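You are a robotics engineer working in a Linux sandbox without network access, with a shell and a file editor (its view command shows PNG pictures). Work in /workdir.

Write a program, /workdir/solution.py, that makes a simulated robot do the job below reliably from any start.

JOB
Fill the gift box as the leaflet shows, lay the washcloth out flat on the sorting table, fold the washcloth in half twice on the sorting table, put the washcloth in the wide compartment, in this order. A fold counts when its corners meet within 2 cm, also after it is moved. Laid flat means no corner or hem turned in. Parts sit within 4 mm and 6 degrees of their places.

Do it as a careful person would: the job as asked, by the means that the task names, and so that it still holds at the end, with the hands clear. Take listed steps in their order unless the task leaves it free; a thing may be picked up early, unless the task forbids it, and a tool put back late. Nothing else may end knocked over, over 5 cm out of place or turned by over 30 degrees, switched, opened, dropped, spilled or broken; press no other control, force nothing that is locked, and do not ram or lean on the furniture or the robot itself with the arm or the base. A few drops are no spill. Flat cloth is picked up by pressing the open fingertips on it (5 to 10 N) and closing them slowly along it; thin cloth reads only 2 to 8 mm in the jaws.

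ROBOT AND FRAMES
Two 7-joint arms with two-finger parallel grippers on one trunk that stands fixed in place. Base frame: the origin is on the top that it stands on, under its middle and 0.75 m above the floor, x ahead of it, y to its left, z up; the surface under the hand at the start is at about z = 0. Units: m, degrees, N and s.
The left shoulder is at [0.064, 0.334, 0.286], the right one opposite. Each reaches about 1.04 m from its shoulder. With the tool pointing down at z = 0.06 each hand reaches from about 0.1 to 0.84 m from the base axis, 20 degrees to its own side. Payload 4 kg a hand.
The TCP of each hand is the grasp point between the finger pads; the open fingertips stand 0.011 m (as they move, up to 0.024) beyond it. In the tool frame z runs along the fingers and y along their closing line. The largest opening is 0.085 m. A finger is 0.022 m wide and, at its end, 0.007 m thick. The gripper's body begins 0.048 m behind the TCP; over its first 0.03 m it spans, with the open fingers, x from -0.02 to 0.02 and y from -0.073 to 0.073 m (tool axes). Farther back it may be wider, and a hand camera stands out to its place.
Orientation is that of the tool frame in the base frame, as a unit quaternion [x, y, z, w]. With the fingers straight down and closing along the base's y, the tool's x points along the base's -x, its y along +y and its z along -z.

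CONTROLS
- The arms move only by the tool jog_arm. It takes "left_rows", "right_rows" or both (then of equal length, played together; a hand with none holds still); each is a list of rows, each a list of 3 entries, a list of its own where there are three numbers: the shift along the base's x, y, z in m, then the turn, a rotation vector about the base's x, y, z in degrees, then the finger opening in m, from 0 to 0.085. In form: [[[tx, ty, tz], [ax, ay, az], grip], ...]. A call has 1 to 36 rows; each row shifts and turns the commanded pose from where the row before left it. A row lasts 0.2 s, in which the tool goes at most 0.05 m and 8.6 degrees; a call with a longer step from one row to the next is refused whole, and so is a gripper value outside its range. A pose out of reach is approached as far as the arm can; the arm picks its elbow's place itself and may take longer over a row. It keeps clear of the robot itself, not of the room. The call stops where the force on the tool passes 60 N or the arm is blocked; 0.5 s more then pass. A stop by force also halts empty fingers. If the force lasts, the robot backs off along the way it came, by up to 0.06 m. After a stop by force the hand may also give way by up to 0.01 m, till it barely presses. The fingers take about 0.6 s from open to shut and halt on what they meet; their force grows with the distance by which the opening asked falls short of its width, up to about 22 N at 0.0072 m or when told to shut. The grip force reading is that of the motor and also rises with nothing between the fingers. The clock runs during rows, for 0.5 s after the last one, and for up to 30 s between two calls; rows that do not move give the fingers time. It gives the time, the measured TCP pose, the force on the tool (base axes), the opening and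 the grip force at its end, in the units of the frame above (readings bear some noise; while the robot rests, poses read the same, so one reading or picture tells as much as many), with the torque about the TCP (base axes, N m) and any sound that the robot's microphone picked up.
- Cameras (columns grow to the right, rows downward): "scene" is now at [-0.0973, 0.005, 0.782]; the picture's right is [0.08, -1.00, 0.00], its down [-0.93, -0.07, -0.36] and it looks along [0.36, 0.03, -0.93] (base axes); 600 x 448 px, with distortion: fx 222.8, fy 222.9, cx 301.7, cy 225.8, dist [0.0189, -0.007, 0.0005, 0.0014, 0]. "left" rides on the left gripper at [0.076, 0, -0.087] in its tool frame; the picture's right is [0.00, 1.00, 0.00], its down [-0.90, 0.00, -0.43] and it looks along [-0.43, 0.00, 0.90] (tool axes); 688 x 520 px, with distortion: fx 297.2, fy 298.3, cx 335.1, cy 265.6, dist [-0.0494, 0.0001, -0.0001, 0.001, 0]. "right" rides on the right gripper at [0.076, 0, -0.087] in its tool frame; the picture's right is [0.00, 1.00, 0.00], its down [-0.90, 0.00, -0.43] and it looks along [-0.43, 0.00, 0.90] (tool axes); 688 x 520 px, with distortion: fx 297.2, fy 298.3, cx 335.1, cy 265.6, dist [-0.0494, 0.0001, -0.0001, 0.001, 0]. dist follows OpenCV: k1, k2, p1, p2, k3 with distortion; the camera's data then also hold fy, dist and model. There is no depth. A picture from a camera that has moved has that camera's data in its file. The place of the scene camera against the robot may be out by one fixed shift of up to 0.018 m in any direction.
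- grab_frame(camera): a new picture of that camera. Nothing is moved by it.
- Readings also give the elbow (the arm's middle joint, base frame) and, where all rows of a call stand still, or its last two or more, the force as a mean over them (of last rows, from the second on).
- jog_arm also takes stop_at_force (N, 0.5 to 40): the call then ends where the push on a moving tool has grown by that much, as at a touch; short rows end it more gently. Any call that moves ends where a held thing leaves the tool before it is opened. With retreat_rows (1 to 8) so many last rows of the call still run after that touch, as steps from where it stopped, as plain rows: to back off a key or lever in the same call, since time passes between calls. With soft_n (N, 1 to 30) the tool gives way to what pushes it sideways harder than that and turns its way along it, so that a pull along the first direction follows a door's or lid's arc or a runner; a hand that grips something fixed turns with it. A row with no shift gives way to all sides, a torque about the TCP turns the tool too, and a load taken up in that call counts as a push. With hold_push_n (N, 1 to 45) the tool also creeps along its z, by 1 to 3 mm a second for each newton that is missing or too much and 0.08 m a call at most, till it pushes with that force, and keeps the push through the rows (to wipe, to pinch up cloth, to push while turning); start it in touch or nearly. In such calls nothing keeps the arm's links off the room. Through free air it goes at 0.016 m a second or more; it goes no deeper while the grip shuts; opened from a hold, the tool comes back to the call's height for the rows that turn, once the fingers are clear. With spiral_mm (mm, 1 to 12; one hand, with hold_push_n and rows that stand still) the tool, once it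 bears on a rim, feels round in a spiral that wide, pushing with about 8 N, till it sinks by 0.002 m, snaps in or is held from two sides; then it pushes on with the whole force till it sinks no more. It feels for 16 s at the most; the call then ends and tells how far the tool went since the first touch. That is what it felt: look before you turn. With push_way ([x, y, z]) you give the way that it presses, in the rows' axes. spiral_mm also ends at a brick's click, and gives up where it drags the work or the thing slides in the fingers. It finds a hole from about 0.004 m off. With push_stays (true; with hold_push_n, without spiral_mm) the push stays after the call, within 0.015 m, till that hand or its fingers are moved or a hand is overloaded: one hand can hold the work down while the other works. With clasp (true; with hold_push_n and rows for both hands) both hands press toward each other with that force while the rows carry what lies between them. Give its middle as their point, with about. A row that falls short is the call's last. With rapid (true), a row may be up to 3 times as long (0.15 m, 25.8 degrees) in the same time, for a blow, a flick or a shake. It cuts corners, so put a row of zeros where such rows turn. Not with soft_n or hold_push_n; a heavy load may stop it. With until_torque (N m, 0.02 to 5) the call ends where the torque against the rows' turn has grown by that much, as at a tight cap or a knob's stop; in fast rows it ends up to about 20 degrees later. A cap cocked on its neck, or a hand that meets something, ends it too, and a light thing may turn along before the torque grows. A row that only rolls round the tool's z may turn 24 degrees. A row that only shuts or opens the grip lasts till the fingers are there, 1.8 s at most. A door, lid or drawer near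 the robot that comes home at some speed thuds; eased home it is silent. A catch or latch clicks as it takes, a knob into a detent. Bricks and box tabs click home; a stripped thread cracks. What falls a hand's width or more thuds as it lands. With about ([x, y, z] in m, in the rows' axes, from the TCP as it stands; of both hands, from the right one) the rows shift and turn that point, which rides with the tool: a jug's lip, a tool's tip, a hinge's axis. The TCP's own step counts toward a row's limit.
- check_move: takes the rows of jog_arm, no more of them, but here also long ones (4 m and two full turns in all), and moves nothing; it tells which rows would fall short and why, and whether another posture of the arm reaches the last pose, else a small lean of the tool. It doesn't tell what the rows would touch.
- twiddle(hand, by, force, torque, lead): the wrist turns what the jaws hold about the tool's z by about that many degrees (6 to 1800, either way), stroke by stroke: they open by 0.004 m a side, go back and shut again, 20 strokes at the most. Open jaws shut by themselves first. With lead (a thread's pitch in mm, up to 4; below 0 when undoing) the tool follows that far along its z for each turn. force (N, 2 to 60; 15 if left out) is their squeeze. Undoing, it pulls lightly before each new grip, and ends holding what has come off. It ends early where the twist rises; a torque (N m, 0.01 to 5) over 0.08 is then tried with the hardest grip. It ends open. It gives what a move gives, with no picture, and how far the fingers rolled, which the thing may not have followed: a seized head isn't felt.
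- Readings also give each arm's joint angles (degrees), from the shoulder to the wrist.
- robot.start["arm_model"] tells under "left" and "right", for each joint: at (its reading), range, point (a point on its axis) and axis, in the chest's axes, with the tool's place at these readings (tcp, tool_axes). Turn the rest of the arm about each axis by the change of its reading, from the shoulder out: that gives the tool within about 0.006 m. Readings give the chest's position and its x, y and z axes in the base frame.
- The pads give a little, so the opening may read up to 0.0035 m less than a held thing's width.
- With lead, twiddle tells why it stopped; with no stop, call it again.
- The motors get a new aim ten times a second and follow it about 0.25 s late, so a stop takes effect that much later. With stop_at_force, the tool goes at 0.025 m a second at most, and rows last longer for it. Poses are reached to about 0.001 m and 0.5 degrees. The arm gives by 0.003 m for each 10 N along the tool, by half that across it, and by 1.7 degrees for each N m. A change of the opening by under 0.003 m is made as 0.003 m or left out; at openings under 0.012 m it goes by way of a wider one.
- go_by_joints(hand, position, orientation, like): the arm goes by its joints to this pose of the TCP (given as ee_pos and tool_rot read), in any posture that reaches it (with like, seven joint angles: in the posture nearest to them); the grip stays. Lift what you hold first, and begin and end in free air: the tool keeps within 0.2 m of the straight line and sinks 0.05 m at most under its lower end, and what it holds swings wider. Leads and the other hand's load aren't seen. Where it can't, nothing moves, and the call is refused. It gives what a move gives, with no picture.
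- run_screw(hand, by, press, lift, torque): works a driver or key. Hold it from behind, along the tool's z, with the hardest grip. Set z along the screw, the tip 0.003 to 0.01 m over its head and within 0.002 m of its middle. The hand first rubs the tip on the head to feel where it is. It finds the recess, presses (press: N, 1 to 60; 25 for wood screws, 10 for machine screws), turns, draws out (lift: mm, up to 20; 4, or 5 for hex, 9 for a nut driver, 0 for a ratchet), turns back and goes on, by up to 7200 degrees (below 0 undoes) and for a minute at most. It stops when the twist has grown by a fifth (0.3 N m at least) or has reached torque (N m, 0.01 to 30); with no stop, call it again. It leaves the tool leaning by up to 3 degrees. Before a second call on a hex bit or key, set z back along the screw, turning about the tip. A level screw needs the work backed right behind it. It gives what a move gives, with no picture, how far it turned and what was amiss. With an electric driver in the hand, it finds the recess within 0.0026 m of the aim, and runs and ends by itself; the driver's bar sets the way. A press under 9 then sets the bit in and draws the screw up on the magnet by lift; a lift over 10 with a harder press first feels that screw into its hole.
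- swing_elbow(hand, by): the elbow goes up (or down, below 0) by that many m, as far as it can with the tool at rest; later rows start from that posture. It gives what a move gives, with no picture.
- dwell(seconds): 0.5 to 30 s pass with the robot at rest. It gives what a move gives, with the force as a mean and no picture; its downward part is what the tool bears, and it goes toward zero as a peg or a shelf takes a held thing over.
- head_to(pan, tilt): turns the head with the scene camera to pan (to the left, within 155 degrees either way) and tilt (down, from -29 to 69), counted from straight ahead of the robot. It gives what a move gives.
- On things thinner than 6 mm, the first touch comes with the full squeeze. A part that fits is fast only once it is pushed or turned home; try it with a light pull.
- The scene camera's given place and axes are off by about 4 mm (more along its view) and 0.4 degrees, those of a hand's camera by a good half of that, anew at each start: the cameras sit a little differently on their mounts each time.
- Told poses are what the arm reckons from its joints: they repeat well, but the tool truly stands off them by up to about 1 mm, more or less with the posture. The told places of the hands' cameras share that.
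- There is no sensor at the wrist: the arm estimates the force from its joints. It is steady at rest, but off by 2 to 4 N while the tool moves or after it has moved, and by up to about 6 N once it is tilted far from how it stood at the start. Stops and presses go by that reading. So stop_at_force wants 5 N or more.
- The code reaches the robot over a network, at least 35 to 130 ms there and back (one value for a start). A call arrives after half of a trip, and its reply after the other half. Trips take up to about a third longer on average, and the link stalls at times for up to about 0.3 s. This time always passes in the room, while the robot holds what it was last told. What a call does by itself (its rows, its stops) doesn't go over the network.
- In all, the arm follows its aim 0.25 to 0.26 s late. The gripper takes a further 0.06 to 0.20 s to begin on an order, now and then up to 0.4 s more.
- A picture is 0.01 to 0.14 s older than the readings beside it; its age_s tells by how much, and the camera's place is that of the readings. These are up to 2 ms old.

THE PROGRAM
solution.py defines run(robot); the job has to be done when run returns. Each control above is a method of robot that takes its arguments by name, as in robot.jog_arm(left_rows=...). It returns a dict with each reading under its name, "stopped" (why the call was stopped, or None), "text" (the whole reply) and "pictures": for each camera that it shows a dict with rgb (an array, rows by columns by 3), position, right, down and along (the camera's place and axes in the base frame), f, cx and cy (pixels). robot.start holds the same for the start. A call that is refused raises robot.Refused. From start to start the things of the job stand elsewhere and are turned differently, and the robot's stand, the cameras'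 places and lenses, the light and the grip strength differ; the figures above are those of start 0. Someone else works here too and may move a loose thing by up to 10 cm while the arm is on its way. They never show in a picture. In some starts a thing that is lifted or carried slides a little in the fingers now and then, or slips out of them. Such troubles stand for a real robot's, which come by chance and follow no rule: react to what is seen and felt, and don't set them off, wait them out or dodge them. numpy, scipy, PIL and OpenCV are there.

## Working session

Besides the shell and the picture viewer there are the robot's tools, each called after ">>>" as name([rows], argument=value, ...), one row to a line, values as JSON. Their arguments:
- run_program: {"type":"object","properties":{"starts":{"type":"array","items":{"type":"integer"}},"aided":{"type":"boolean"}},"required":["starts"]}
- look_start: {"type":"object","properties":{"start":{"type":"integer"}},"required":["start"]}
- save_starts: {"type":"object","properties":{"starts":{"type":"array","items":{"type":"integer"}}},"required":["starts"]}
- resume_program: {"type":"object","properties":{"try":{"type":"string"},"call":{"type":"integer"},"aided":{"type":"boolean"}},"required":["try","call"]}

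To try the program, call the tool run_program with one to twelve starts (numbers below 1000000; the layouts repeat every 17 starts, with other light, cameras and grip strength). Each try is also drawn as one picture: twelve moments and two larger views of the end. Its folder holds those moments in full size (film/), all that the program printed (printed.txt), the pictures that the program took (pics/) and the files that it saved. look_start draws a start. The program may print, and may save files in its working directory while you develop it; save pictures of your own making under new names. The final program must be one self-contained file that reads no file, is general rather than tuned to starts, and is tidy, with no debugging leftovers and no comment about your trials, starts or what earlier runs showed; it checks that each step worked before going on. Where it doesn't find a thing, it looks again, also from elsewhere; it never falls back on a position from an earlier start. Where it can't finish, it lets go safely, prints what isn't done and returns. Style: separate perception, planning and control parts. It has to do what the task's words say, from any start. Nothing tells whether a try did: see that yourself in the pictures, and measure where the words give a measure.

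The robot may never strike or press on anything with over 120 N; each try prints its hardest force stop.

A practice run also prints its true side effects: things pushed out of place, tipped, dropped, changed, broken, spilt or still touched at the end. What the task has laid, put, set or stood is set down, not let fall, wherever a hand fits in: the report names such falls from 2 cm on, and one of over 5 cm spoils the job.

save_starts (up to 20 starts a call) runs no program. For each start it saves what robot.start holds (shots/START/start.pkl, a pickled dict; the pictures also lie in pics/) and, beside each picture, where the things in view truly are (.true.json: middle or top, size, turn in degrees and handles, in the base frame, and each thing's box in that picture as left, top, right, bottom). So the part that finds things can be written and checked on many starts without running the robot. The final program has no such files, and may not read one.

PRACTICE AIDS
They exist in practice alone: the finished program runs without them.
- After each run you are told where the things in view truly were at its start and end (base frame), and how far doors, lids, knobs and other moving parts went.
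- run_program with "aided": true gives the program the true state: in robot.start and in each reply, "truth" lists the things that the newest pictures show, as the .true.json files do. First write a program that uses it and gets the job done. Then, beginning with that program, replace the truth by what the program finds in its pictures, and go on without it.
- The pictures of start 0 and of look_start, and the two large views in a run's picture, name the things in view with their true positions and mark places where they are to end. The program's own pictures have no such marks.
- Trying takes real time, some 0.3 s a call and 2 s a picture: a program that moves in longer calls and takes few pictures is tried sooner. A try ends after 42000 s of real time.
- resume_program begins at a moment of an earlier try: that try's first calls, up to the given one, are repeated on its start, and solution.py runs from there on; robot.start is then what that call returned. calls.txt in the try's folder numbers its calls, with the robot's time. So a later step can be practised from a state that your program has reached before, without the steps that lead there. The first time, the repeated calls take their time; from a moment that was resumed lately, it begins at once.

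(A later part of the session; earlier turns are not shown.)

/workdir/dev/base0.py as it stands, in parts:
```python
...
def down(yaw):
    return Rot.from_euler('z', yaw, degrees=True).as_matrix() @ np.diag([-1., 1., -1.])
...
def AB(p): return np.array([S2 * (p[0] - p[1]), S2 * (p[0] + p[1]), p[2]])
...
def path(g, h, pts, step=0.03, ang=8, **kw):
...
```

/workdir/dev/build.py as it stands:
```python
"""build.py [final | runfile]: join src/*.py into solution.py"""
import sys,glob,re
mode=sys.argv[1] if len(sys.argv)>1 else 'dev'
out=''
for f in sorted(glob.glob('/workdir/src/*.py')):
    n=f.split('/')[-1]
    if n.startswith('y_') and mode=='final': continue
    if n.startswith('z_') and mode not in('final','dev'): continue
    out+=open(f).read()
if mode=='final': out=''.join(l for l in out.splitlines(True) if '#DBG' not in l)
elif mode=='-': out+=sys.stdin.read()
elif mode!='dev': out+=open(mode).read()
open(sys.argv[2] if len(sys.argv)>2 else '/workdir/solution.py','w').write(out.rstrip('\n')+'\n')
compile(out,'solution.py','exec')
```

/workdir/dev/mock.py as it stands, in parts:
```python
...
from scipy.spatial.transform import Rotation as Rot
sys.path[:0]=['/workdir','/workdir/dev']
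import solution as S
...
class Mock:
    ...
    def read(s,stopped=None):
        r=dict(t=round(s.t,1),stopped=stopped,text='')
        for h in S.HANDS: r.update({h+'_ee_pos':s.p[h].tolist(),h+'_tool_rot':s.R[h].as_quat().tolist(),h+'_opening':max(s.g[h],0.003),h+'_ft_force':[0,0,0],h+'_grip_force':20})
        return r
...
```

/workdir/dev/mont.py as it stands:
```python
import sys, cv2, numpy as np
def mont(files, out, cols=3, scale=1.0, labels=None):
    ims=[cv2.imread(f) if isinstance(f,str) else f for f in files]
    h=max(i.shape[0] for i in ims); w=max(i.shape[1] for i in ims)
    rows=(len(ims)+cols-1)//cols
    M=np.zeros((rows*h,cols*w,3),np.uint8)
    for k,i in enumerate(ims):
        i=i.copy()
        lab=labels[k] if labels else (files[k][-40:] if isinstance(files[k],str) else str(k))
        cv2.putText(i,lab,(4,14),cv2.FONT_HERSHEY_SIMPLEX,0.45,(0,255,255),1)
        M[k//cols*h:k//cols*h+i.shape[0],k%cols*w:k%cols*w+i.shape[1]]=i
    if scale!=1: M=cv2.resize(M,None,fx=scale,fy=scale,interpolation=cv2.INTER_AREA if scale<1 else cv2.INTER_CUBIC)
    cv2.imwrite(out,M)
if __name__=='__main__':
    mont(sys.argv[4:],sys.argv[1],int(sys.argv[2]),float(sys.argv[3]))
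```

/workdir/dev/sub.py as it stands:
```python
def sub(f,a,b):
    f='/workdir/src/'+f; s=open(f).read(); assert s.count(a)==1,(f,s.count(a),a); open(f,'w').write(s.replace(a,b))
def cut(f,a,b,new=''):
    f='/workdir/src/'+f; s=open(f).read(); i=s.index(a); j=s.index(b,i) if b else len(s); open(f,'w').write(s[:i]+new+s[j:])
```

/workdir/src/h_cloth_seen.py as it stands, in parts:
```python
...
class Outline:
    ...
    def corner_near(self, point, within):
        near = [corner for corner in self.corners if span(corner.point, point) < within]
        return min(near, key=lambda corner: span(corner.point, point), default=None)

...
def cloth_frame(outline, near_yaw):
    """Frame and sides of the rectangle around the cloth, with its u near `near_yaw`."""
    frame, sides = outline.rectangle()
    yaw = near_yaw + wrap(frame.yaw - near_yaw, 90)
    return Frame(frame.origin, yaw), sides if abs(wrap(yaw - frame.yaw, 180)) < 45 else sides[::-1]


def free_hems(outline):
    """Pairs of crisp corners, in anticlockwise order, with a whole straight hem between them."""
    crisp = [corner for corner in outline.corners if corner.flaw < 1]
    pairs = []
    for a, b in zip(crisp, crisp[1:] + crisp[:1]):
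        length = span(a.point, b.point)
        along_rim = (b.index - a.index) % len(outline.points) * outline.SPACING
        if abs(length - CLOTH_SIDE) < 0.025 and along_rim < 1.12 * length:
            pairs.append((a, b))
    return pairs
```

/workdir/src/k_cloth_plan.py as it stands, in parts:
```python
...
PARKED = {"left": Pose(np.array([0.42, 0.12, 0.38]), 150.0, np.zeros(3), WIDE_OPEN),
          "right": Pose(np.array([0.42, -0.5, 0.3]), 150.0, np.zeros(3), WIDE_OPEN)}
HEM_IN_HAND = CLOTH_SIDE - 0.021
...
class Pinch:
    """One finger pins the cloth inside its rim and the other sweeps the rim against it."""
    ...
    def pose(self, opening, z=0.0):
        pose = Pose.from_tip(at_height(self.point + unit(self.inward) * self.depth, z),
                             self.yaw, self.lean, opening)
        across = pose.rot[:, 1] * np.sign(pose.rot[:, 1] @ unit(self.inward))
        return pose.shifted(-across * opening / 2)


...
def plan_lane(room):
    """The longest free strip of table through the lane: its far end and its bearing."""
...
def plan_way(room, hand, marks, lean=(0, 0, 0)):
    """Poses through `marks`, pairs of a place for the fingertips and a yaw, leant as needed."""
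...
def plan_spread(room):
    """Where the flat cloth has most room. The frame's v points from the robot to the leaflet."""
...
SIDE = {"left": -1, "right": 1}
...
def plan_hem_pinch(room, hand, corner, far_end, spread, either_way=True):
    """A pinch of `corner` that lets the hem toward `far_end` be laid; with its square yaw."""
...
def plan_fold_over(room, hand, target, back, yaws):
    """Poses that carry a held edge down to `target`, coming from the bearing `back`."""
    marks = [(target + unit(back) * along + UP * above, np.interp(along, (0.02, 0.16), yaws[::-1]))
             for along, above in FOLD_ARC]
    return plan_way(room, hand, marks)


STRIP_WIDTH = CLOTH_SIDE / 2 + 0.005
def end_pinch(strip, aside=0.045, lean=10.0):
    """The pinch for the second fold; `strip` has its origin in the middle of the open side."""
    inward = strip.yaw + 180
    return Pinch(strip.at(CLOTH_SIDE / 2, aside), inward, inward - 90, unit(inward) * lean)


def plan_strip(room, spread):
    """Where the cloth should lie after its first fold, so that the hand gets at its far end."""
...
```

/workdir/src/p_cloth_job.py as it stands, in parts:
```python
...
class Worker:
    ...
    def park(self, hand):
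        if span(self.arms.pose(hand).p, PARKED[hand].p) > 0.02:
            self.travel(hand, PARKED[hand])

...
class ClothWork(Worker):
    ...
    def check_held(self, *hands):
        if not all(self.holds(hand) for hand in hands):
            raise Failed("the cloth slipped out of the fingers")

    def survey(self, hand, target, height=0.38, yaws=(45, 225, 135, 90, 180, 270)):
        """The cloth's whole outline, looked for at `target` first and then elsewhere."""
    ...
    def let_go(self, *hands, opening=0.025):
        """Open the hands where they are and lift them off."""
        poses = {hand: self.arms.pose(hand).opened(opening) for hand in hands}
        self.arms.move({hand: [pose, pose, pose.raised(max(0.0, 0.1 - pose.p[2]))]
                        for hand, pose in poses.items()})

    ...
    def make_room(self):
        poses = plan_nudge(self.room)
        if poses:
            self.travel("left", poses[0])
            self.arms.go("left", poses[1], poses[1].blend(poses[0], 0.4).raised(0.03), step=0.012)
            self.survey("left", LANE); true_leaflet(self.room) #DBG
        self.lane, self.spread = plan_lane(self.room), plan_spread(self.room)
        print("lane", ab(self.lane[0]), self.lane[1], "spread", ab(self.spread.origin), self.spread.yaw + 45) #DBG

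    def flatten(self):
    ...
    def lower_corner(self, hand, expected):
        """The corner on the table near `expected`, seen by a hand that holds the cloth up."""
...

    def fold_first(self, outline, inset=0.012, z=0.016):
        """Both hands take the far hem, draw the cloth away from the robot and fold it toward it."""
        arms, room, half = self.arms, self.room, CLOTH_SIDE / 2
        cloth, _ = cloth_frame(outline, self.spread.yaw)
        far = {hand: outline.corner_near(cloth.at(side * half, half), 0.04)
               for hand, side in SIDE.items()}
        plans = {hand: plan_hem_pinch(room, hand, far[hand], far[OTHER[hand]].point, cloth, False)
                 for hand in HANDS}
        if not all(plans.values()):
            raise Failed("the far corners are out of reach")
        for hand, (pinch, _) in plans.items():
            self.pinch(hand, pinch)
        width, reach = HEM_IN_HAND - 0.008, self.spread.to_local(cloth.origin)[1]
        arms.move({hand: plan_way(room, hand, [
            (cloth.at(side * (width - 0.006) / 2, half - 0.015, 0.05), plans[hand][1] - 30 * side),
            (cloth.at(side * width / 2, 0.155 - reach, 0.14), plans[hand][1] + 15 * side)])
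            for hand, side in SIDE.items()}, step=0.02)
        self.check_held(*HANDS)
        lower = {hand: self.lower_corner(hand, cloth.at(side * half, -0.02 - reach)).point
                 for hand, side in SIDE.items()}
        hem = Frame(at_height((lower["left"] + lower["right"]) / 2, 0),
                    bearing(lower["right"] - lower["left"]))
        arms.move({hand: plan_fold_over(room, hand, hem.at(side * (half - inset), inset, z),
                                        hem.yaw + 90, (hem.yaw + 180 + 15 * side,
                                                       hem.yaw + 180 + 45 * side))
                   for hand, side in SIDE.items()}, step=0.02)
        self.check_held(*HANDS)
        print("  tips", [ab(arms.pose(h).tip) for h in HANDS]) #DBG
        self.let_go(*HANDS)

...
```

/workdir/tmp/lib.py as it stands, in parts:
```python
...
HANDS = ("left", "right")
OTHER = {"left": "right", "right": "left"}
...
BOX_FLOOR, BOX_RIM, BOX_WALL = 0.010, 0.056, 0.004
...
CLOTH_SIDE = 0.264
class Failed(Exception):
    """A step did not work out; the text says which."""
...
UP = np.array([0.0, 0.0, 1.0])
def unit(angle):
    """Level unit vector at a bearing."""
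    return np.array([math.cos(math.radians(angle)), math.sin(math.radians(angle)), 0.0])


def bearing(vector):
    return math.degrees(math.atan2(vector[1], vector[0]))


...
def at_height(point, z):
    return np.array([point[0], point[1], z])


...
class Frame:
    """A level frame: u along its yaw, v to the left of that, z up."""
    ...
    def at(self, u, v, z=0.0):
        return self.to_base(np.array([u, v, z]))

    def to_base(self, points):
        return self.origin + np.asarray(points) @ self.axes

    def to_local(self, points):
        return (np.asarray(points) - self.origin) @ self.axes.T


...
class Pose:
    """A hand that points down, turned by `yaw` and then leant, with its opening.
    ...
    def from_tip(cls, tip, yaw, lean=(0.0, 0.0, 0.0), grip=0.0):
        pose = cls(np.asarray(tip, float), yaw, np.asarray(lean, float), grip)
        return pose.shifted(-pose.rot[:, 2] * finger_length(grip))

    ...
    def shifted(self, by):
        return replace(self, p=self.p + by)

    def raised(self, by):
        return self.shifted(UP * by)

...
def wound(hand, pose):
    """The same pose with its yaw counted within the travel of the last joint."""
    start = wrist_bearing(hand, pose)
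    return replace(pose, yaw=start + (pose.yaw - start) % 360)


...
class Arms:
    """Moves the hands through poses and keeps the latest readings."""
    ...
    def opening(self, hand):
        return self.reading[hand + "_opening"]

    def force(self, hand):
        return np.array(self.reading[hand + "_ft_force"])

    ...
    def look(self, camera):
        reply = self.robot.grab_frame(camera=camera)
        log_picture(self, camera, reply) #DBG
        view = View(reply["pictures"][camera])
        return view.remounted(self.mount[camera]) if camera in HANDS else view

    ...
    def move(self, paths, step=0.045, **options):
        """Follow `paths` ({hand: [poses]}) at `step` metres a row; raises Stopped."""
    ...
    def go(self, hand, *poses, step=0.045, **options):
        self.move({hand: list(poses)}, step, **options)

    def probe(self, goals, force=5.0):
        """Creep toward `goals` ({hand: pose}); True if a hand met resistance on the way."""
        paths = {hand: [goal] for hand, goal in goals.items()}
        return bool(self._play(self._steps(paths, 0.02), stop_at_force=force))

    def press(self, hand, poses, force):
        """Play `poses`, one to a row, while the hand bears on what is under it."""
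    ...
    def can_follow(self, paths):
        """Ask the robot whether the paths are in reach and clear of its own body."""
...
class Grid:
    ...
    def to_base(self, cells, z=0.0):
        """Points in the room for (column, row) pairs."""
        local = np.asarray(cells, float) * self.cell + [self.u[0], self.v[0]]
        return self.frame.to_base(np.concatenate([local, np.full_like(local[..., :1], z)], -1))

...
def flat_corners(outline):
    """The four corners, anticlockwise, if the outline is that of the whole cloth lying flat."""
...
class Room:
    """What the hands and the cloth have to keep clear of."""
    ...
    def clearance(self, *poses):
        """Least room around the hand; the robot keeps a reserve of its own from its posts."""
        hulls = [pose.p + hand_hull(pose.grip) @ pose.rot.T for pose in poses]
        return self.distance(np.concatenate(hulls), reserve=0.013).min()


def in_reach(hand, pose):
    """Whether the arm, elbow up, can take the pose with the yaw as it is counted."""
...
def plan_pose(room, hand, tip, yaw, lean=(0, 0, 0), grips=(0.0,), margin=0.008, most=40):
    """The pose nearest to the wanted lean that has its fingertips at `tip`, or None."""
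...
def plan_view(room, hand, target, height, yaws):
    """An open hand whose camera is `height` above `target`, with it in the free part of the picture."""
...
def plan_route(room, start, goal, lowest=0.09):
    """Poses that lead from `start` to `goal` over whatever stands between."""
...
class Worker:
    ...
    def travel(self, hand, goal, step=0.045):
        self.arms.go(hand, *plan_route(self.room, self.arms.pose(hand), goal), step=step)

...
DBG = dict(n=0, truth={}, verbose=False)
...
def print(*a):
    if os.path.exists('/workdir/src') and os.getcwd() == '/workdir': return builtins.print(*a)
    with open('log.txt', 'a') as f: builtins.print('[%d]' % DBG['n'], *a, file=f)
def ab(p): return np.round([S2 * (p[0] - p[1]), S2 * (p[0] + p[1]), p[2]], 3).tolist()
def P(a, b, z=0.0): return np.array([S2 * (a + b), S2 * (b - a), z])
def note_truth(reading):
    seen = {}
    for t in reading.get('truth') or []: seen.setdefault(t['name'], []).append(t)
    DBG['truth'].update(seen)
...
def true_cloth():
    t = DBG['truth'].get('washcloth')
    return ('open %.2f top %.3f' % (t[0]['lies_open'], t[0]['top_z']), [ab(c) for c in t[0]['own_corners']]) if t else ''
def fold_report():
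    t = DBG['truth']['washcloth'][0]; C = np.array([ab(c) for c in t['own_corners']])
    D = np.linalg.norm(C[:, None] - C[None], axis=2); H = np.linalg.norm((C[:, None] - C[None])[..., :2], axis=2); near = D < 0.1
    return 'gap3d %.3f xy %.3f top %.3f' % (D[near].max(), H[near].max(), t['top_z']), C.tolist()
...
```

```bash
cd /workdir && cat > tmp/ed.py <<'E'
import sys; sys.path.insert(0,'/workdir/dev')
from sub import *
cut('p_cloth_job.py','    def fold_first(',None,'''    def fold_first(self, outline, inset=(0.014, 0.02), z=0.016):
        """Both hands take the far hem, draw the cloth away from the robot and fold it toward it."""
        arms, room, strip, half = self.arms, self.room, self.strip, CLOTH_SIDE / 2
        cloth, _ = cloth_frame(outline, self.spread.yaw)
        far = {hand: outline.corner_near(cloth.at(side * half, half), 0.04)
               for hand, side in SIDE.items()}
        plans = {hand: plan_hem_pinch(room, hand, far[hand], far[OTHER[hand]].point, cloth, False)
                 for hand in HANDS}
        if not all(plans.values()):
            raise Failed("the far corners are out of reach")
        for hand, (pinch, _) in plans.items():
            self.pinch(hand, pinch)
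        width, hem = HEM_IN_HAND - 0.008, strip.to_local(cloth.at(0, half))[1]
        squares = {hand: square + strip.yaw - cloth.yaw for hand, (_, square) in plans.items()}
        arms.move({hand: plan_way(room, hand, [
            (cloth.at(side * (width - 0.008) / 2, half - 0.017, 0.03), plans[hand][1] - 35 * side),
            (strip.at(side * (width - 0.004) / 2, hem - 0.012, 0.055), squares[hand] - 25 * side),
            (strip.at(side * width / 2, 0.172, 0.14), squares[hand] + 15 * side)])
            for hand, side in SIDE.items()}, step=0.02)
        self.check_held(*HANDS)
        lower = {hand: self.lower_corner(hand, strip.at(side * half, 0)).point
                 for hand, side in SIDE.items()}
        hem = Frame(at_height((lower["left"] + lower["right"]) / 2, 0),
                    bearing(lower["right"] - lower["left"]))
        arms.move({hand: plan_fold_over(room, hand, hem.at(side * (half - inset[0]), inset[1], z),
                                        hem.yaw + 90, (hem.yaw + 180 + 15 * side,
                                                       hem.yaw + 180 + 45 * side))
                   for hand, side in SIDE.items()}, step=0.02)
        self.check_held(*HANDS)
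        print("  tips", [ab(arms.pose(h).tip) for h in HANDS]) #DBG
        self.let_go(*HANDS)

    def fold_second(self, outline, lean=10.0, inset=0.022, z=0.026, aside=0.045):
        """The left hand takes the end near the box, draws the cloth on and folds it back."""
        arms, room, half = self.arms, self.room, CLOTH_SIDE / 2
        strip = open_side(outline, self.strip.yaw)
        pinch = self.pinch("left", end_pinch(strip, aside, lean), corner=False)
        arms.go("left", *plan_way(room, "left", [
            (strip.at(half - 0.025, aside, 0.05), pinch.yaw),
            (strip.at(half + 0.015, aside, 0.135), pinch.yaw)], pinch.lean), step=0.02)
        self.check_held("left")
        lower = self.lower_corner("left", strip.at(-0.04, 0))
        edge = Frame(at_height(lower.point, 0), lower.inward - 45)
        print("  edge yaw", edge.yaw, strip.yaw) #DBG
        arms.go("left", *plan_fold_over(room, "left", edge.at(inset, aside, z), edge.yaw,
                                        (pinch.yaw, edge.yaw + 90)), step=0.02)
        self.check_held("left")
        print("  tip", ab(arms.pose("left").tip)) #DBG
        self.let_go("left", opening=0.03)


''')
sub('p_cloth_job.py','''plan_spread(self.room)
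''','''plan_spread(self.room)
        self.strip = plan_strip(self.room, self.spread)
''')
sub('h_cloth_seen.py','def free_hems(','''def open_side(outline, near_yaw):
    """Frame along the side of a folded cloth that faces the robot, from the middle of that side."""
    frame, sides = cloth_frame(outline, near_yaw)
    ends = [outline.corner_near(frame.to_base([*(sides * [side, -1] / 2), 0]), 0.035)
            for side in (-1, 1)]
    if None in ends:
        raise Failed("the folded cloth has no square corners")
    return Frame(at_height((ends[0].point + ends[1].point) / 2, 0),
                 bearing(ends[1].point - ends[0].point))


def free_hems(''')
sub('k_cloth_plan.py','return Pinch(strip.at(CLOTH_SIDE / 2, aside), inward, inward - 90,','return Pinch(strip.at(CLOTH_SIDE / 2, aside), inward, strip.yaw + 90,')
E
python3 tmp/ed.py && cat > tmp/pre.py <<'E'

def setup(robot, leaf=([0.411, -0.028, 0], -39), box=(0.528, -0.065)):
    arms = Arms(robot); room = Room(); note_truth(robot.start)
    room.leaflet = Frame(np.array(leaf[0]) - unit(leaf[1] + 90) * 0.0965, leaf[1]); room.box = Frame(P(*box), -45)
    w = ClothWork(arms, room); w.lane, w.spread = plan_lane(room), plan_spread(room); w.strip = plan_strip(room, w.spread)
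    return arms, room, w
def view(w, target=None, height=0.25):
    w.park('right'); o = w.survey('left', w.strip.at(0, 0.06) if target is None else target, height, (45, 225, 135))
    print('  rect', np.round(cloth_frame(o, w.spread.yaw)[1], 4), [ab(c.point)[:2] for c in o.corners], fold_report()); return o
E
cat tmp/pre.py > tmp/e6.py; cat >> tmp/e6.py <<'E'
def run(robot):
    arms, room, w = setup(robot)
    try:
        o = w.survey('left', w.spread.origin)
        w.fold_first(o); o = view(w)
        w.fold_second(o); o = view(w, w.strip.at(0.04, 0.06), 0.22)
    except Failed as e: print('FAILED', e)
E
python3 dev/build.py tmp/e6.py && cat dev/mock.py | head -60
```

```text
"""kinematic stand-in that only catches python slips"""
import pickle, numpy as np, cv2, sys, os, json, glob
from scipy.spatial.transform import Rotation as Rot
sys.path[:0]=['/workdir','/workdir/dev']
import solution as S
from layouts import truth
class Mock:
    class Refused(Exception): pass
    def __init__(s,n):
        s.start=pickle.load(open(f'/workdir/shots/{n}/start.pkl','rb')); s.start['truth']=[t for v in truth(n).values() for t in v]
        s.p={h:np.array(s.start[h+'_ee_pos']) for h in S.HANDS}; s.R={h:Rot.from_quat(s.start[h+'_tool_rot']) for h in S.HANDS}; s.g=dict(left=.085,right=.085); s.t=0
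        s.poly=[S.P(*q) for q in ((.12,-.08),(.22,-.1),(.27,0),(.15,.04))]
    def read(s,stopped=None):
        r=dict(t=round(s.t,1),stopped=stopped,text='')
        for h in S.HANDS: r.update({h+'_ee_pos':s.p[h].tolist(),h+'_tool_rot':s.R[h].as_quat().tolist(),h+'_opening':max(s.g[h],0.003),h+'_ft_force':[0,0,0],h+'_grip_force':20})
        return r
    def jog_arm(s,stop_at_force=None,**kw):
        s.t+=.5
        for h in S.HANDS:
            rows=kw.get(h+'_rows') or []; assert len(rows)<=36
            for d,w,g in rows:
                assert np.linalg.norm(d)<=.05 and np.linalg.norm(w)<=8.6 and 0<=g<=.085,(d,w,g)
                s.p[h]=s.p[h]+d; s.R[h]=Rot.from_rotvec(w,degrees=True)*s.R[h]; s.g[h]=g
        s.t+=.2*max(len(kw.get(h+'_rows') or []) for h in S.HANDS)
        if hasattr(s,'hook'): s.hook(s)
        return s.read('force has grown' if stop_at_force else None)
    def dwell(s,seconds): s.t+=seconds; return s.read()
    def head_to(s,**k): return s.read()
    def check_move(s,**k): return dict(text='every row is in reach')
    def grab_frame(s,camera):
        p=dict(s.start['pictures'][camera])
        if camera!='scene':
            R=s.R[camera].as_matrix(); p['position']=s.p[camera]+R@[.076,0,-.087]; p['right'],p['down'],p['along']=R@[0,1,0],R@[-.902,0,-.431],R@[-.431,0,.902]
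        im=np.zeros_like(p['rgb']); im[:]=(150,130,80); v=S.View(p)
        q=np.concatenate([np.linspace(a,b,20) for a,b in zip(s.poly,s.poly[1:]+s.poly[:1])])+[0,0,.004]
        cv2.fillPoly(im,[v.project(q).round().astype(np.int32)],(200,120,150)); p['rgb']=im
        return dict(pictures={camera:p},text='')
def flat_hook(s):
    held=[h for h in S.HANDS if s.g[h]==0]
    if len(held)==1 and s.p[held[0]][2]<.07 and getattr(s,'high',0):
        h=held[0]; F=S.Frame(S.at_height(s.p[h],0),S.bearing(S.LANE+S.unit(0)*.1-s.p[h])); s.poly=[F.at(-.017,0),F.at(.235,-.08),F.at(.35,0),F.at(.235,.08)]; s.high=0
        s.poly=[F.at(-.017,0),F.at(.24,-.06),F.at(.25,-.025),F.at(.35,0),F.at(.25,.025),F.at(.24,.06)]
    if len(held)==1 and s.p[held[0]][2]>.3: s.high=1
    if len(held)==2 and s.p['left'][2]>.2: s.two=1
    if len(held)==2 and s.p['left'][2]<.05 and getattr(s,'two',0):
        a,b=s.p['left'],s.p['right']; F=S.Frame(S.at_height((a+b)/2,0),S.bearing(b-a)); s.poly=[F.at(-.132,.012),F.at(-.132,-.252),F.at(.132,-.252),F.at(.132,.012)]; s.two=0
if __name__=='__main__':
    os.makedirs('/workdir/tmp/mock',exist_ok=True); os.chdir('/workdir/tmp/mock'); [os.remove(f) for f in glob.glob('*')]
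    m=Mock(int(sys.argv[1])); m.hook=flat_hook; S.run(m); print(m.t); print(open('log.txt').read()[-3000:])
```

>>> resume_program(try="034_start0", call=81, aided=true)

```text
start 0: the program ran to its end; ended at 213 s after 31 calls; force stops 0; side effects: none; picture: runs/036_start0/film.png
truly, at the start (base frame, m): long strip middle [0.566, -0.481, 0.028], turned -45.0 degrees; short strip middle [0.495, -0.552, 0.028], turned -45.0 degrees; short strip middle [0.53, -0.516, 0.028], turned -45.0 degrees; pink jar middle [0.453, -0.598, 0.04], turned -7.0 degrees; yellow jar middle [0.417, -0.744, 0.037], turned 25.0 degrees; green jar middle [0.4, -0.544, 0.04], turned -32.0 degrees; purple jar middle [0.346, -0.598, 0.04], turned -107.0 degrees; orange jar middle [0.539, -0.68, 0.037], turned 95.0 degrees; blue jar middle [0.4, -0.651, 0.04], turned -82.0 degrees; washcloth middle [0.089, -0.157, 0.021], its own corners [[0.121, -0.195, 0.003], [0.082, -0.085, 0.005], [0.023, -0.172, 0.03], [0.092, -0.267, 0.003]], 28% lying open; sorting table top [0.362, -0.189, 0.0], turned -45.0 degrees; wide compartment top [0.365, -0.381, 0.01], turned -45.0 degrees; gift leaflet middle [0.389, -0.051, 0.133], turned -35.0 degrees; gift board middle [0.407, -0.499, 0.01], turned -45.0 degrees; gift box middle [0.327, -0.419, 0.031], turned -45.0 degrees; teal t-shirt middle [0.606, -0.788, 0.037], its own corners (two of the hem, then the upper outer ends) [[0.662, -0.845, 0.002], [0.602, -0.801, 0.001], [0.638, -0.688, 0.001], [0.586, -0.885, 0.001]], the middle of its top edge [0.556, -0.72, 0.005], 19% lying open
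truly, at the end (base frame, m): long strip middle [0.566, -0.481, 0.028], turned -45.0 degrees; short strip middle [0.495, -0.552, 0.028], turned -45.0 degrees; short strip middle [0.53, -0.516, 0.028], turned -45.0 degrees; pink jar middle [0.453, -0.598, 0.04], turned -7.0 degrees; yellow jar middle [0.417, -0.744, 0.037], turned 25.0 degrees; green jar middle [0.4, -0.544, 0.04], turned -32.0 degrees; purple jar middle [0.346, -0.598, 0.04], turned -107.0 degrees; orange jar middle [0.539, -0.68, 0.037], turned 95.0 degrees; blue jar middle [0.4, -0.651, 0.04], turned -82.0 degrees; washcloth middle [0.202, -0.183, 0.013], its own corners [[0.116, -0.184, 0.008], [0.125, -0.175, 0.003], [0.112, -0.178, 0.028], [0.104, -0.163, 0.014]], 28% lying open; sorting table top [0.362, -0.189, 0.0], turned -45.0 degrees; wide compartment top [0.365, -0.381, 0.01], turned -45.0 degrees; gift leaflet middle [0.411, -0.028, 0.133], turned -39.0 degrees; gift board middle [0.407, -0.499, 0.01], turned -45.0 degrees; gift box middle [0.327, -0.419, 0.031], turned -45.0 degrees; teal t-shirt middle [0.606, -0.788, 0.037], its own corners (two of the hem, then the upper outer ends) [[0.662, -0.845, 0.002], [0.602, -0.801, 0.001], [0.638, -0.688, 0.001], [0.586, -0.885, 0.001]], the middle of its top edge [0.556, -0.72, 0.005], 19% lying open
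```

```bash
cd /workdir && cat runs/036_start0/log.txt && python3 dev/mont.py tmp/m.jpg 3 0.7 $(ls runs/036_start0/o*.jpg | tail -6)
```

```text
[0]   strip [0.218, -0.031, 0.0] [0.03  0.021 0.029]
[2]   pinched left z 0.0052 op 0.0036 gf 9.3 lean [0. 0. 0.] c0:28mm
[3]   pinched right z 0.0043 op 0.0029 gf 21.9 lean [ 0. -0.  0.] c3:24mm
[4]    lower left [0.103, -0.045, 0.004] expected [0.086, -0.038, 0.0] flaw 0.2 c1:5mm
[5]    lower right [0.372, -0.022, 0.004] expected [0.35, -0.024, 0.0] flaw 0.5 c2:3mm
[5]   tips [[0.118, -0.025, 0.016], [0.353, -0.004, 0.016]]
[6]   rect [0.2865 0.1428] [[0.378, -0.021], [0.377, 0.114], [0.092, 0.091], [0.106, -0.047]] ('gap3d 0.023 xy 0.013 top 0.025', [[0.117, -0.044, 0.025], [0.107, -0.035, 0.006], [0.373, -0.023, 0.003], [0.369, -0.021, 0.011]])
[7]   pinched left z 0.0062 op 0.0096 gf 18.8 lean [-8.  6.  0.] c3:50mm
[8]    lower left [0.211, -0.046, 0.004] expected [0.202, -0.038, 0.0] flaw 0.4 c1:11mm
[8]   edge yaw -46.66809357516909 -39.58585321403898
[8]   tip [0.235, -0.001, 0.026]
[9]   rect [0.1591 0.151 ] [[0.344, -0.06], [0.351, 0.082], [0.205, 0.1], [0.186, -0.039]] ('gap3d 0.029 xy 0.024 top 0.035', [[0.212, -0.048, 0.008], [0.212, -0.035, 0.003], [0.205, -0.047, 0.028], [0.189, -0.042, 0.014]])
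```

View /workdir/tmp/m.jpg

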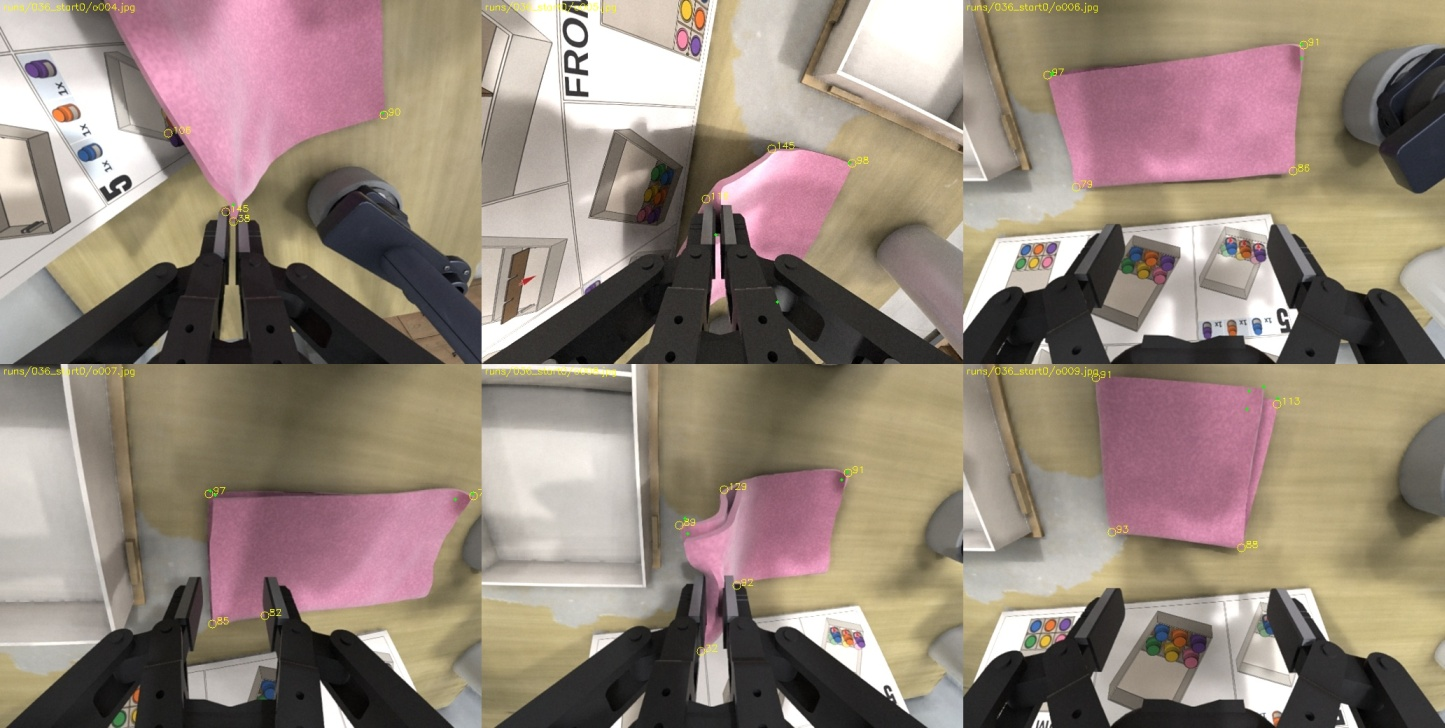

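```bash
cd /workdir && cat dev/crop.py; python3 - <<'E'
import cv2,numpy as np,pickle,sys
sys.path.insert(0,'dev')
from base0 import AB
ims=[]
for n,(x,y) in ((6,(390,20)),(7,(500,120)),(9,(290,0))):
    im=cv2.imread(f'runs/036_start0/v{n:03d}.png')[y:y+180,x:x+180]; ims.append(cv2.resize(cv2.convertScaleAbs(im,alpha=1.4),(500,500),interpolation=cv2.INTER_CUBIC))
cv2.imwrite('tmp/m.jpg',np.hstack(ims))
for n in range(1,10):
    p=pickle.load(open(f'runs/036_start0/v{n:03d}.pkl','rb'))
    for t in p['truth']:
        if t['name']=='washcloth': print(n,p['t'],[np.round(AB(c),3).tolist() for c in t['own_corners']],t['top_z'],t['lies_open'])
E
```

```text
import sys, cv2
from mont import mont
# crop.py out cols scale x0 y0 x1 y1 files
x0,y0,x1,y1=map(int,sys.argv[4:8])
mont([cv2.convertScaleAbs(cv2.imread(f)[y0:y1,x0:x1],alpha=1.5) for f in sys.argv[8:]],sys.argv[1],int(sys.argv[2]),float(sys.argv[3]),[f[-8:] for f in sys.argv[8:]])
1 166.2 [[0.095, 0.129, 0.003], [0.107, -0.133, 0.007], [0.374, -0.122, 0.003], [0.354, 0.141, 0.012]] 0.012 1.0
2 170.6 [[0.095, 0.129, 0.003], [0.107, -0.133, 0.007], [0.374, -0.122, 0.003], [0.354, 0.141, 0.012]] 0.012 1.0
3 178.3 [[0.115, 0.113, 0.003], [0.106, -0.132, 0.007], [0.373, -0.123, 0.003], [0.354, 0.141, 0.012]] 0.012 0.99
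4 186.4 [[0.1, 0.134, 0.138], [0.107, -0.042, 0.007], [0.371, -0.02, 0.003], [0.326, 0.145, 0.153]] 0.153 0.72
5 186.4 [[0.1, 0.134, 0.138], [0.107, -0.042, 0.007], [0.371, -0.02, 0.003], [0.326, 0.145, 0.153]] 0.153 0.72
6 196.6 [[0.117, -0.044, 0.025], [0.107, -0.035, 0.006], [0.373, -0.023, 0.003], [0.369, -0.021, 0.011]] 0.025 0.51
7 198.2 [[0.117, -0.044, 0.025], [0.107, -0.035, 0.006], [0.373, -0.023, 0.003], [0.369, -0.021, 0.011]] 0.025 0.51
8 205.7 [[0.229, -0.047, 0.025], [0.218, -0.037, 0.006], [0.402, -0.016, 0.131], [0.401, -0.012, 0.143]] 0.148 0.35
9 213.0 [[0.212, -0.048, 0.008], [0.212, -0.035, 0.003], [0.205, -0.047, 0.028], [0.189, -0.042, 0.014]] 0.035 0.28
```

View /workdir/tmp/m.jpg

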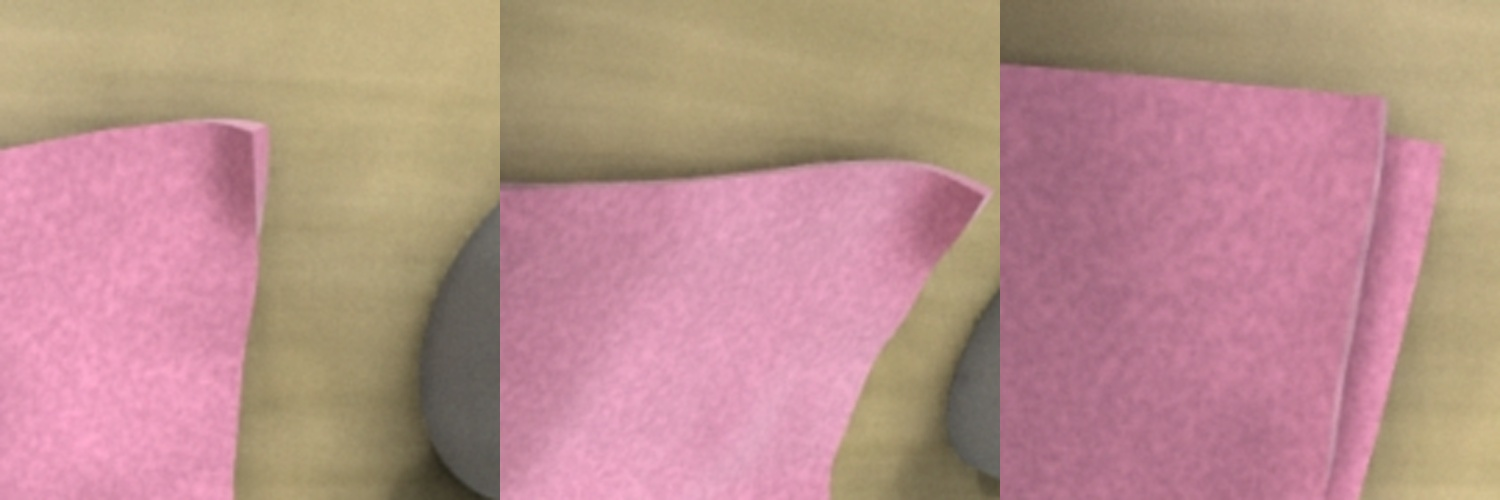

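```bash
cd /workdir && tail -4 runs/036_start0/calls.txt | cut -c1-150; grep -n "grab" runs/036_start0/calls.txt | tail -9 | cut -c1-80; cat > tmp/ed.py <<'E'
import sys; sys.path.insert(0,'/workdir/dev')
from sub import *
s=open('/workdir/src/k_cloth_plan.py').read().rstrip('\n')+'\n'
s+='''

WIDE_MIDDLE = 0.0535


def plan_stow(room, pad, pinch):
    """Poses that lift the pad by one edge, hang it into the wide compartment and lay it down."""
    box, half, hanging = room.box, STRIP_WIDTH / 2, STRIP_WIDTH - pinch.depth + 0.012
    aside = pad.to_local(pinch.point)[1]
    start, end = pinch.pose(0.0).tip, pinch.depth - half - 0.004
    yaw = pinch.yaw + box.yaw - pad.yaw
    marks = [(start + unit(pad.yaw) * along + UP * z, pinch.yaw)
             for along, z in ((0.005, 0.045), (0.03, 0.11), (0.08, hanging + BOX_RIM + 0.025))]
    marks += [(box.at(u, WIDE_MIDDLE + aside, z), yaw) for u, z in (
        (0.05, hanging + BOX_RIM + 0.025), (0.05, hanging + BOX_FLOOR + 0.01),
        (end + 0.06, 0.105), (end + 0.018, 0.07), (end, 0.035))]
    poses = []
    for tip, yaw in marks:
        lean = pinch.lean if tip[2] < 0.08 else unit(box.yaw) * 10
        pose = plan_pose(room, "left", tip, yaw, lean, margin=-1)
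        if pose is None:
            raise Failed("the compartment is out of reach")
        poses.append(pose)
    return poses

'''
open('/workdir/src/k_cloth_plan.py','w').write(s)
sub('k_cloth_plan.py','"right": Pose(np.array([0.42, -0.5, 0.3]), 150.0','"right": Pose(np.array([0.25, -0.7, 0.28]), 135.0')
E
python3 tmp/ed.py; cat tmp/pre.py > tmp/e7.py; cat >> tmp/e7.py <<'E'
def snap(arms, what):
    arms.look('left'); print(what, arms.reading['t'], ab(arms.pose('left').tip), 'op', arms.opening('left'), 'F', arms.force('left'), true_cloth())
def run(robot):
    arms, room, w = setup(robot)
    try:
        o = view(w, w.strip.at(0.05, 0.06), 0.24)
        pad, sides = cloth_frame(o, w.strip.yaw)
        pad = Frame(P(0.272, 0.022), -45 - 5)
        pinch = Pinch(pad.at(-0.068, -0.015), pad.yaw, pad.yaw + 90, unit(pad.yaw) * 20, 0.035, 0.05)
        print('clear', room.clearance(pinch.pose(0.05, 0.005)), in_reach('left', pinch.pose(0.05)))
        poses = plan_stow(room, pad, pinch)
        print([(ab(q.tip), np.round(q.lean).tolist()) for q in poses], arms.can_follow({'left': poses}))
        arms.go('left', *plan_route(room, arms.pose('left'), pinch.pose(0.05, 0.05)))
        arms.probe({'left': pinch.pose(0.05, -0.005)}); snap(arms, 'touch')
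        arms.press('left', [pinch.pose(g) for g in [*np.linspace(0.05, 0.022, 5), 0, 0]], 8); snap(arms, 'shut')
        for k in (0, 2, 4, 5, 7):
            pass
        arms.go('left', *poses[:1], step=0.02); snap(arms, 'lift')
        arms.go('left', *poses[1:3], step=0.02); snap(arms, 'up')
        arms.go('left', *poses[3:5], step=0.025); snap(arms, 'in')
        arms.go('left', *poses[5:], step=0.015); snap(arms, 'down')
        w.let_go('left', opening=0.04); snap(arms, 'free')
        w.travel('left', plan_view(room, 'left', room.box.at(0, 0.05), 0.22, (45, 135, 225))); snap(arms, 'view'); print(fold_report())
    except Failed as e: print('FAILED', e)
E
python3 dev/build.py tmp/e7.py
```

```text
109 209.4 s jog_arm
110 211.4 s jog_arm
111 213.0 s jog_arm
112 213.1 s grab_frame
83:83 166.3 s grab_frame
85:85 170.7 s grab_frame
90:90 178.4 s grab_frame
95:95 186.5 s grab_frame
96:96 186.6 s grab_frame
101:101 196.7 s grab_frame
103:103 198.4 s grab_frame
108:108 205.8 s grab_frame
112:112 213.1 s grab_frame
```

>>> resume_program(try="036_start0", call=112, aided=true)

```text
start 0: the program ran to its end; ended at 239 s after 21 calls; force stops 0; side effects: none; picture: runs/037_start0/film.png
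truly, at the start (base frame, m): long strip middle [0.566, -0.481, 0.028], turned -45.0 degrees; short strip middle [0.495, -0.552, 0.028], turned -45.0 degrees; short strip middle [0.53, -0.516, 0.028], turned -45.0 degrees; pink jar middle [0.453, -0.598, 0.04], turned -7.0 degrees; yellow jar middle [0.417, -0.744, 0.037], turned 25.0 degrees; green jar middle [0.4, -0.544, 0.04], turned -32.0 degrees; purple jar middle [0.346, -0.598, 0.04], turned -107.0 degrees; orange jar middle [0.539, -0.68, 0.037], turned 95.0 degrees; blue jar middle [0.4, -0.651, 0.04], turned -82.0 degrees; washcloth middle [0.089, -0.157, 0.021], its own corners [[0.121, -0.195, 0.003], [0.082, -0.085, 0.005], [0.023, -0.172, 0.03], [0.092, -0.267, 0.003]], 28% lying open; sorting table top [0.362, -0.189, 0.0], turned -45.0 degrees; wide compartment top [0.365, -0.381, 0.01], turned -45.0 degrees; gift leaflet middle [0.389, -0.051, 0.133], turned -35.0 degrees; gift board middle [0.407, -0.499, 0.01], turned -45.0 degrees; gift box middle [0.327, -0.419, 0.031], turned -45.0 degrees; teal t-shirt middle [0.606, -0.788, 0.037], its own corners (two of the hem, then the upper outer ends) [[0.662, -0.845, 0.002], [0.602, -0.801, 0.001], [0.638, -0.688, 0.001], [0.586, -0.885, 0.001]], the middle of its top edge [0.556, -0.72, 0.005], 19% lying open
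truly, at the end (base frame, m): long strip middle [0.566, -0.481, 0.028], turned -45.0 degrees; short strip middle [0.495, -0.552, 0.028], turned -45.0 degrees; short strip middle [0.53, -0.516, 0.028], turned -45.0 degrees; pink jar middle [0.453, -0.598, 0.04], turned -7.0 degrees; yellow jar middle [0.417, -0.744, 0.037], turned 25.0 degrees; green jar middle [0.4, -0.544, 0.04], turned -32.0 degrees; purple jar middle [0.346, -0.598, 0.04], turned -107.0 degrees; orange jar middle [0.539, -0.68, 0.037], turned 95.0 degrees; blue jar middle [0.4, -0.651, 0.04], turned -82.0 degrees; washcloth middle [0.351, -0.394, 0.024], its own corners [[0.269, -0.38, 0.019], [0.268, -0.388, 0.015], [0.265, -0.382, 0.036], [0.265, -0.364, 0.035]], 27% lying open; sorting table top [0.362, -0.189, 0.0], turned -45.0 degrees; wide compartment top [0.365, -0.381, 0.01], turned -45.0 degrees; gift box middle [0.327, -0.419, 0.031], turned -45.0 degrees; gift board middle [0.407, -0.499, 0.01], turned -45.0 degrees; right drawer of the table middle [0.451, -0.525, -0.095], slid to 0.0 (shut 0.0, open 0.31); gift leaflet middle [0.411, -0.028, 0.133], turned -39.0 degrees
truly, parts that move: right drawer of the table slides from 0 (shut) to 310 (open) mm: 0 at the start, 0 to 0 on the way, 0 at the end
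```

```bash
cd /workdir && cat runs/037_start0/log.txt && python3 dev/mont.py tmp/m.jpg 4 0.55 $(ls runs/037_start0/v*.png | tail -8)
```

```text
[0]   strip [0.218, -0.031, 0.0] [0.03  0.021 0.029]
[1]   rect [0.1581 0.1488] [[0.343, -0.059], [0.35, 0.081], [0.205, 0.099], [0.186, -0.04]] ('gap3d 0.029 xy 0.024 top 0.035', [[0.212, -0.048, 0.008], [0.212, -0.035, 0.003], [0.205, -0.047, 0.028], [0.189, -0.042, 0.014]])
[1] clear 0.04058898996182547 True
[1] [([0.243, 0.009, 0.045], [13.0, -15.0, 0.0]), ([0.268, 0.007, 0.11], [7.0, -7.0, 0.0]), ([0.318, 0.003, 0.195], [7.0, -7.0, 0.0]), ([0.578, -0.026, 0.195], [15.0, -20.0, 0.0]), ([0.578, -0.026, 0.134], [7.0, -22.0, 0.0]), ([0.551, -0.026, 0.105], [2.0, -16.0, 0.0]), ([0.508, -0.026, 0.07], [13.0, -15.0, 0.0]), ([0.491, -0.027, 0.035], [13.0, -15.0, 0.0])] True
[2] touch 220.6 [0.214, 0.013, 0.012] op 0.0499 F [-0.7  0.4  1.3] ('open 0.28 top 0.035', [[0.211, -0.049, 0.008], [0.212, -0.035, 0.003], [0.205, -0.047, 0.028], [0.189, -0.042, 0.014]])
[3] shut 223.5 [0.242, 0.009, 0.013] op 0.012 F [-2.9  2.7  4.5] ('open 0.25 top 0.045', [[0.221, -0.047, 0.018], [0.221, -0.033, 0.011], [0.224, -0.045, 0.044], [0.203, -0.03, 0.029]])
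[4] lift 224.7 [0.242, 0.01, 0.042] op 0.0115 F [-1.1 -0.8 -0.5] ('open 0.23 top 0.074', [[0.226, -0.049, 0.044], [0.224, -0.035, 0.039], [0.23, -0.047, 0.069], [0.204, -0.032, 0.058]])
[5] up 227.2 [0.318, 0.003, 0.195] op 0.0115 F [ 0.9  0.8 -0.4] ('open 0.09 top 0.225', [[0.301, -0.057, 0.197], [0.298, -0.042, 0.195], [0.311, -0.055, 0.221], [0.283, -0.04, 0.216]])
[6] in 230.9 [0.579, -0.027, 0.134] op 0.0089 F [0.  0.  0.4] ('open 0.12 top 0.170', [[0.561, -0.083, 0.147], [0.559, -0.068, 0.141], [0.568, -0.078, 0.17], [0.541, -0.063, 0.157]])
[7] down 233.8 [0.49, -0.026, 0.034] op 0.0076 F [ 0.3 -0.2 -0.6] ('open 0.24 top 0.061', [[0.465, -0.078, 0.033], [0.463, -0.084, 0.016], [0.476, -0.083, 0.06], [0.45, -0.058, 0.043]])
[8] free 235.6 [0.488, -0.026, 0.079] op 0.0404 F [0.4 1.  0.3] ('open 0.27 top 0.056', [[0.459, -0.078, 0.019], [0.464, -0.085, 0.015], [0.457, -0.083, 0.036], [0.445, -0.07, 0.035]])
[9] view 238.8 [0.481, -0.005, 0.122] op 0.0852 F [-2.7  0.9 -0.7] ('open 0.27 top 0.056', [[0.459, -0.078, 0.019], [0.464, -0.085, 0.015], [0.457, -0.083, 0.036], [0.445, -0.07, 0.035]])
[9] ('gap3d 0.031 xy 0.024 top 0.056', [[0.459, -0.078, 0.019], [0.464, -0.085, 0.015], [0.457, -0.083, 0.036], [0.445, -0.07, 0.035]])
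```

View /workdir/tmp/m.jpg

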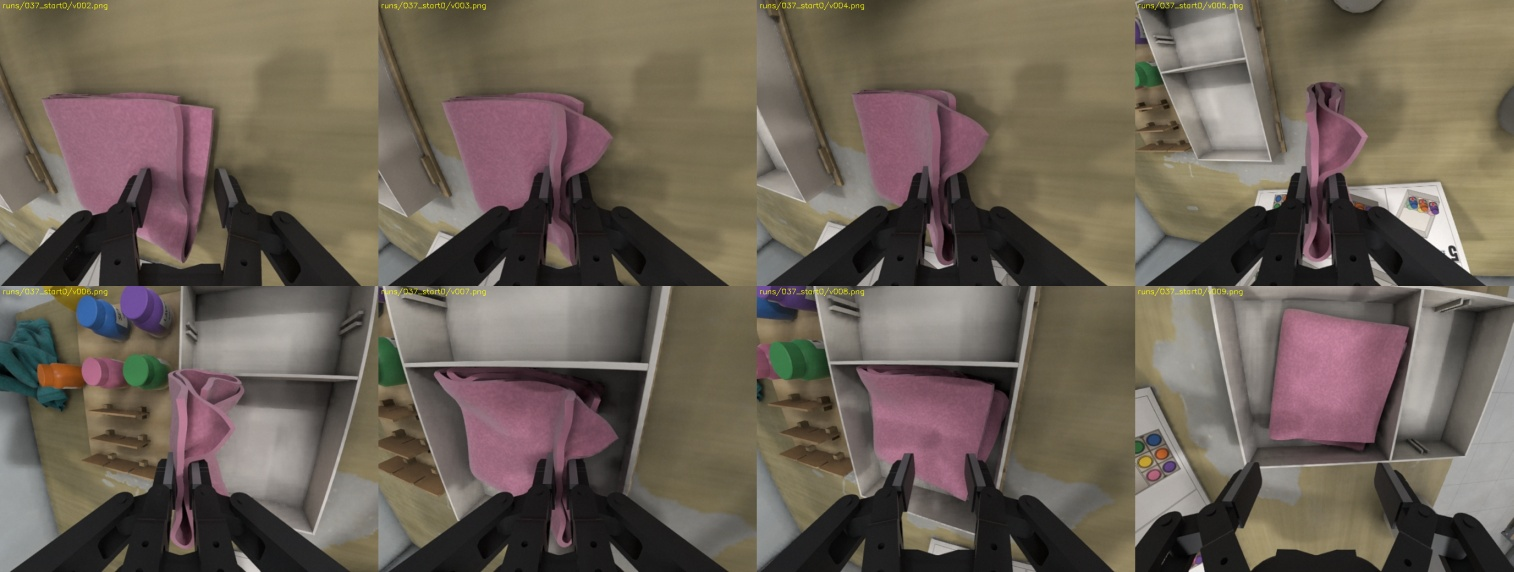

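```bash
cd /workdir && cat > tmp/ed.py <<'E'
import sys; sys.path.insert(0,'/workdir/dev')
from sub import *
sub('p_cloth_job.py','def fold_first(self, outline, inset=(0.014, 0.02), z=0.016):','def fold_first(self, outline, inset=(0.014, 0.021), z=0.016, ahead=-0.010):')
sub('p_cloth_job.py','hem.at(side * (half - inset[0]), inset[1], z),','hem.at(side * (half - inset[0]) + ahead, inset[1], z),')
E
python3 tmp/ed.py; cat tmp/pre.py > tmp/e8.py; cat >> tmp/e8.py <<'E'
def snap(arms, what):
    arms.look('left'); print(what, arms.reading['t'], ab(arms.pose('left').tip), 'op', arms.opening('left'), 'F', arms.force('left'), true_cloth())
def run(robot):
    arms, room, w = setup(robot)
    try:
        o = w.survey('left', w.spread.origin); print(true_cloth())
        c, _ = cloth_frame(o, w.spread.yaw)
        q = wound('left', Pose.from_tip(c.at(-0.03, 0, 0.03), c.yaw + 180, grip=0.085))
        print('clear', room.clearance(q.raised(-0.025).shifted(-0.03 * unit(c.yaw))))
        w.travel('left', q); arms.probe({'left': q.raised(-0.04)}); snap(arms, 'touch')
        arms.press('left', [q.shifted(-unit(c.yaw) * d) for d in np.linspace(0, 0.03, 7)] , 5); snap(arms, 'slid')
        w.let_go('left', opening=0.085)
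        o = w.survey('left', w.spread.origin); print(true_cloth(), flat_corners(o) is not None)
        w.fold_first(o); o = view(w)
        w.fold_second(o, lean=0.0, inset=0.028); o = view(w, w.strip.at(0.04, 0.06), 0.24)
    except Failed as e: print('FAILED', e)
E
python3 dev/build.py tmp/e8.py
```

```text
(no output)
```

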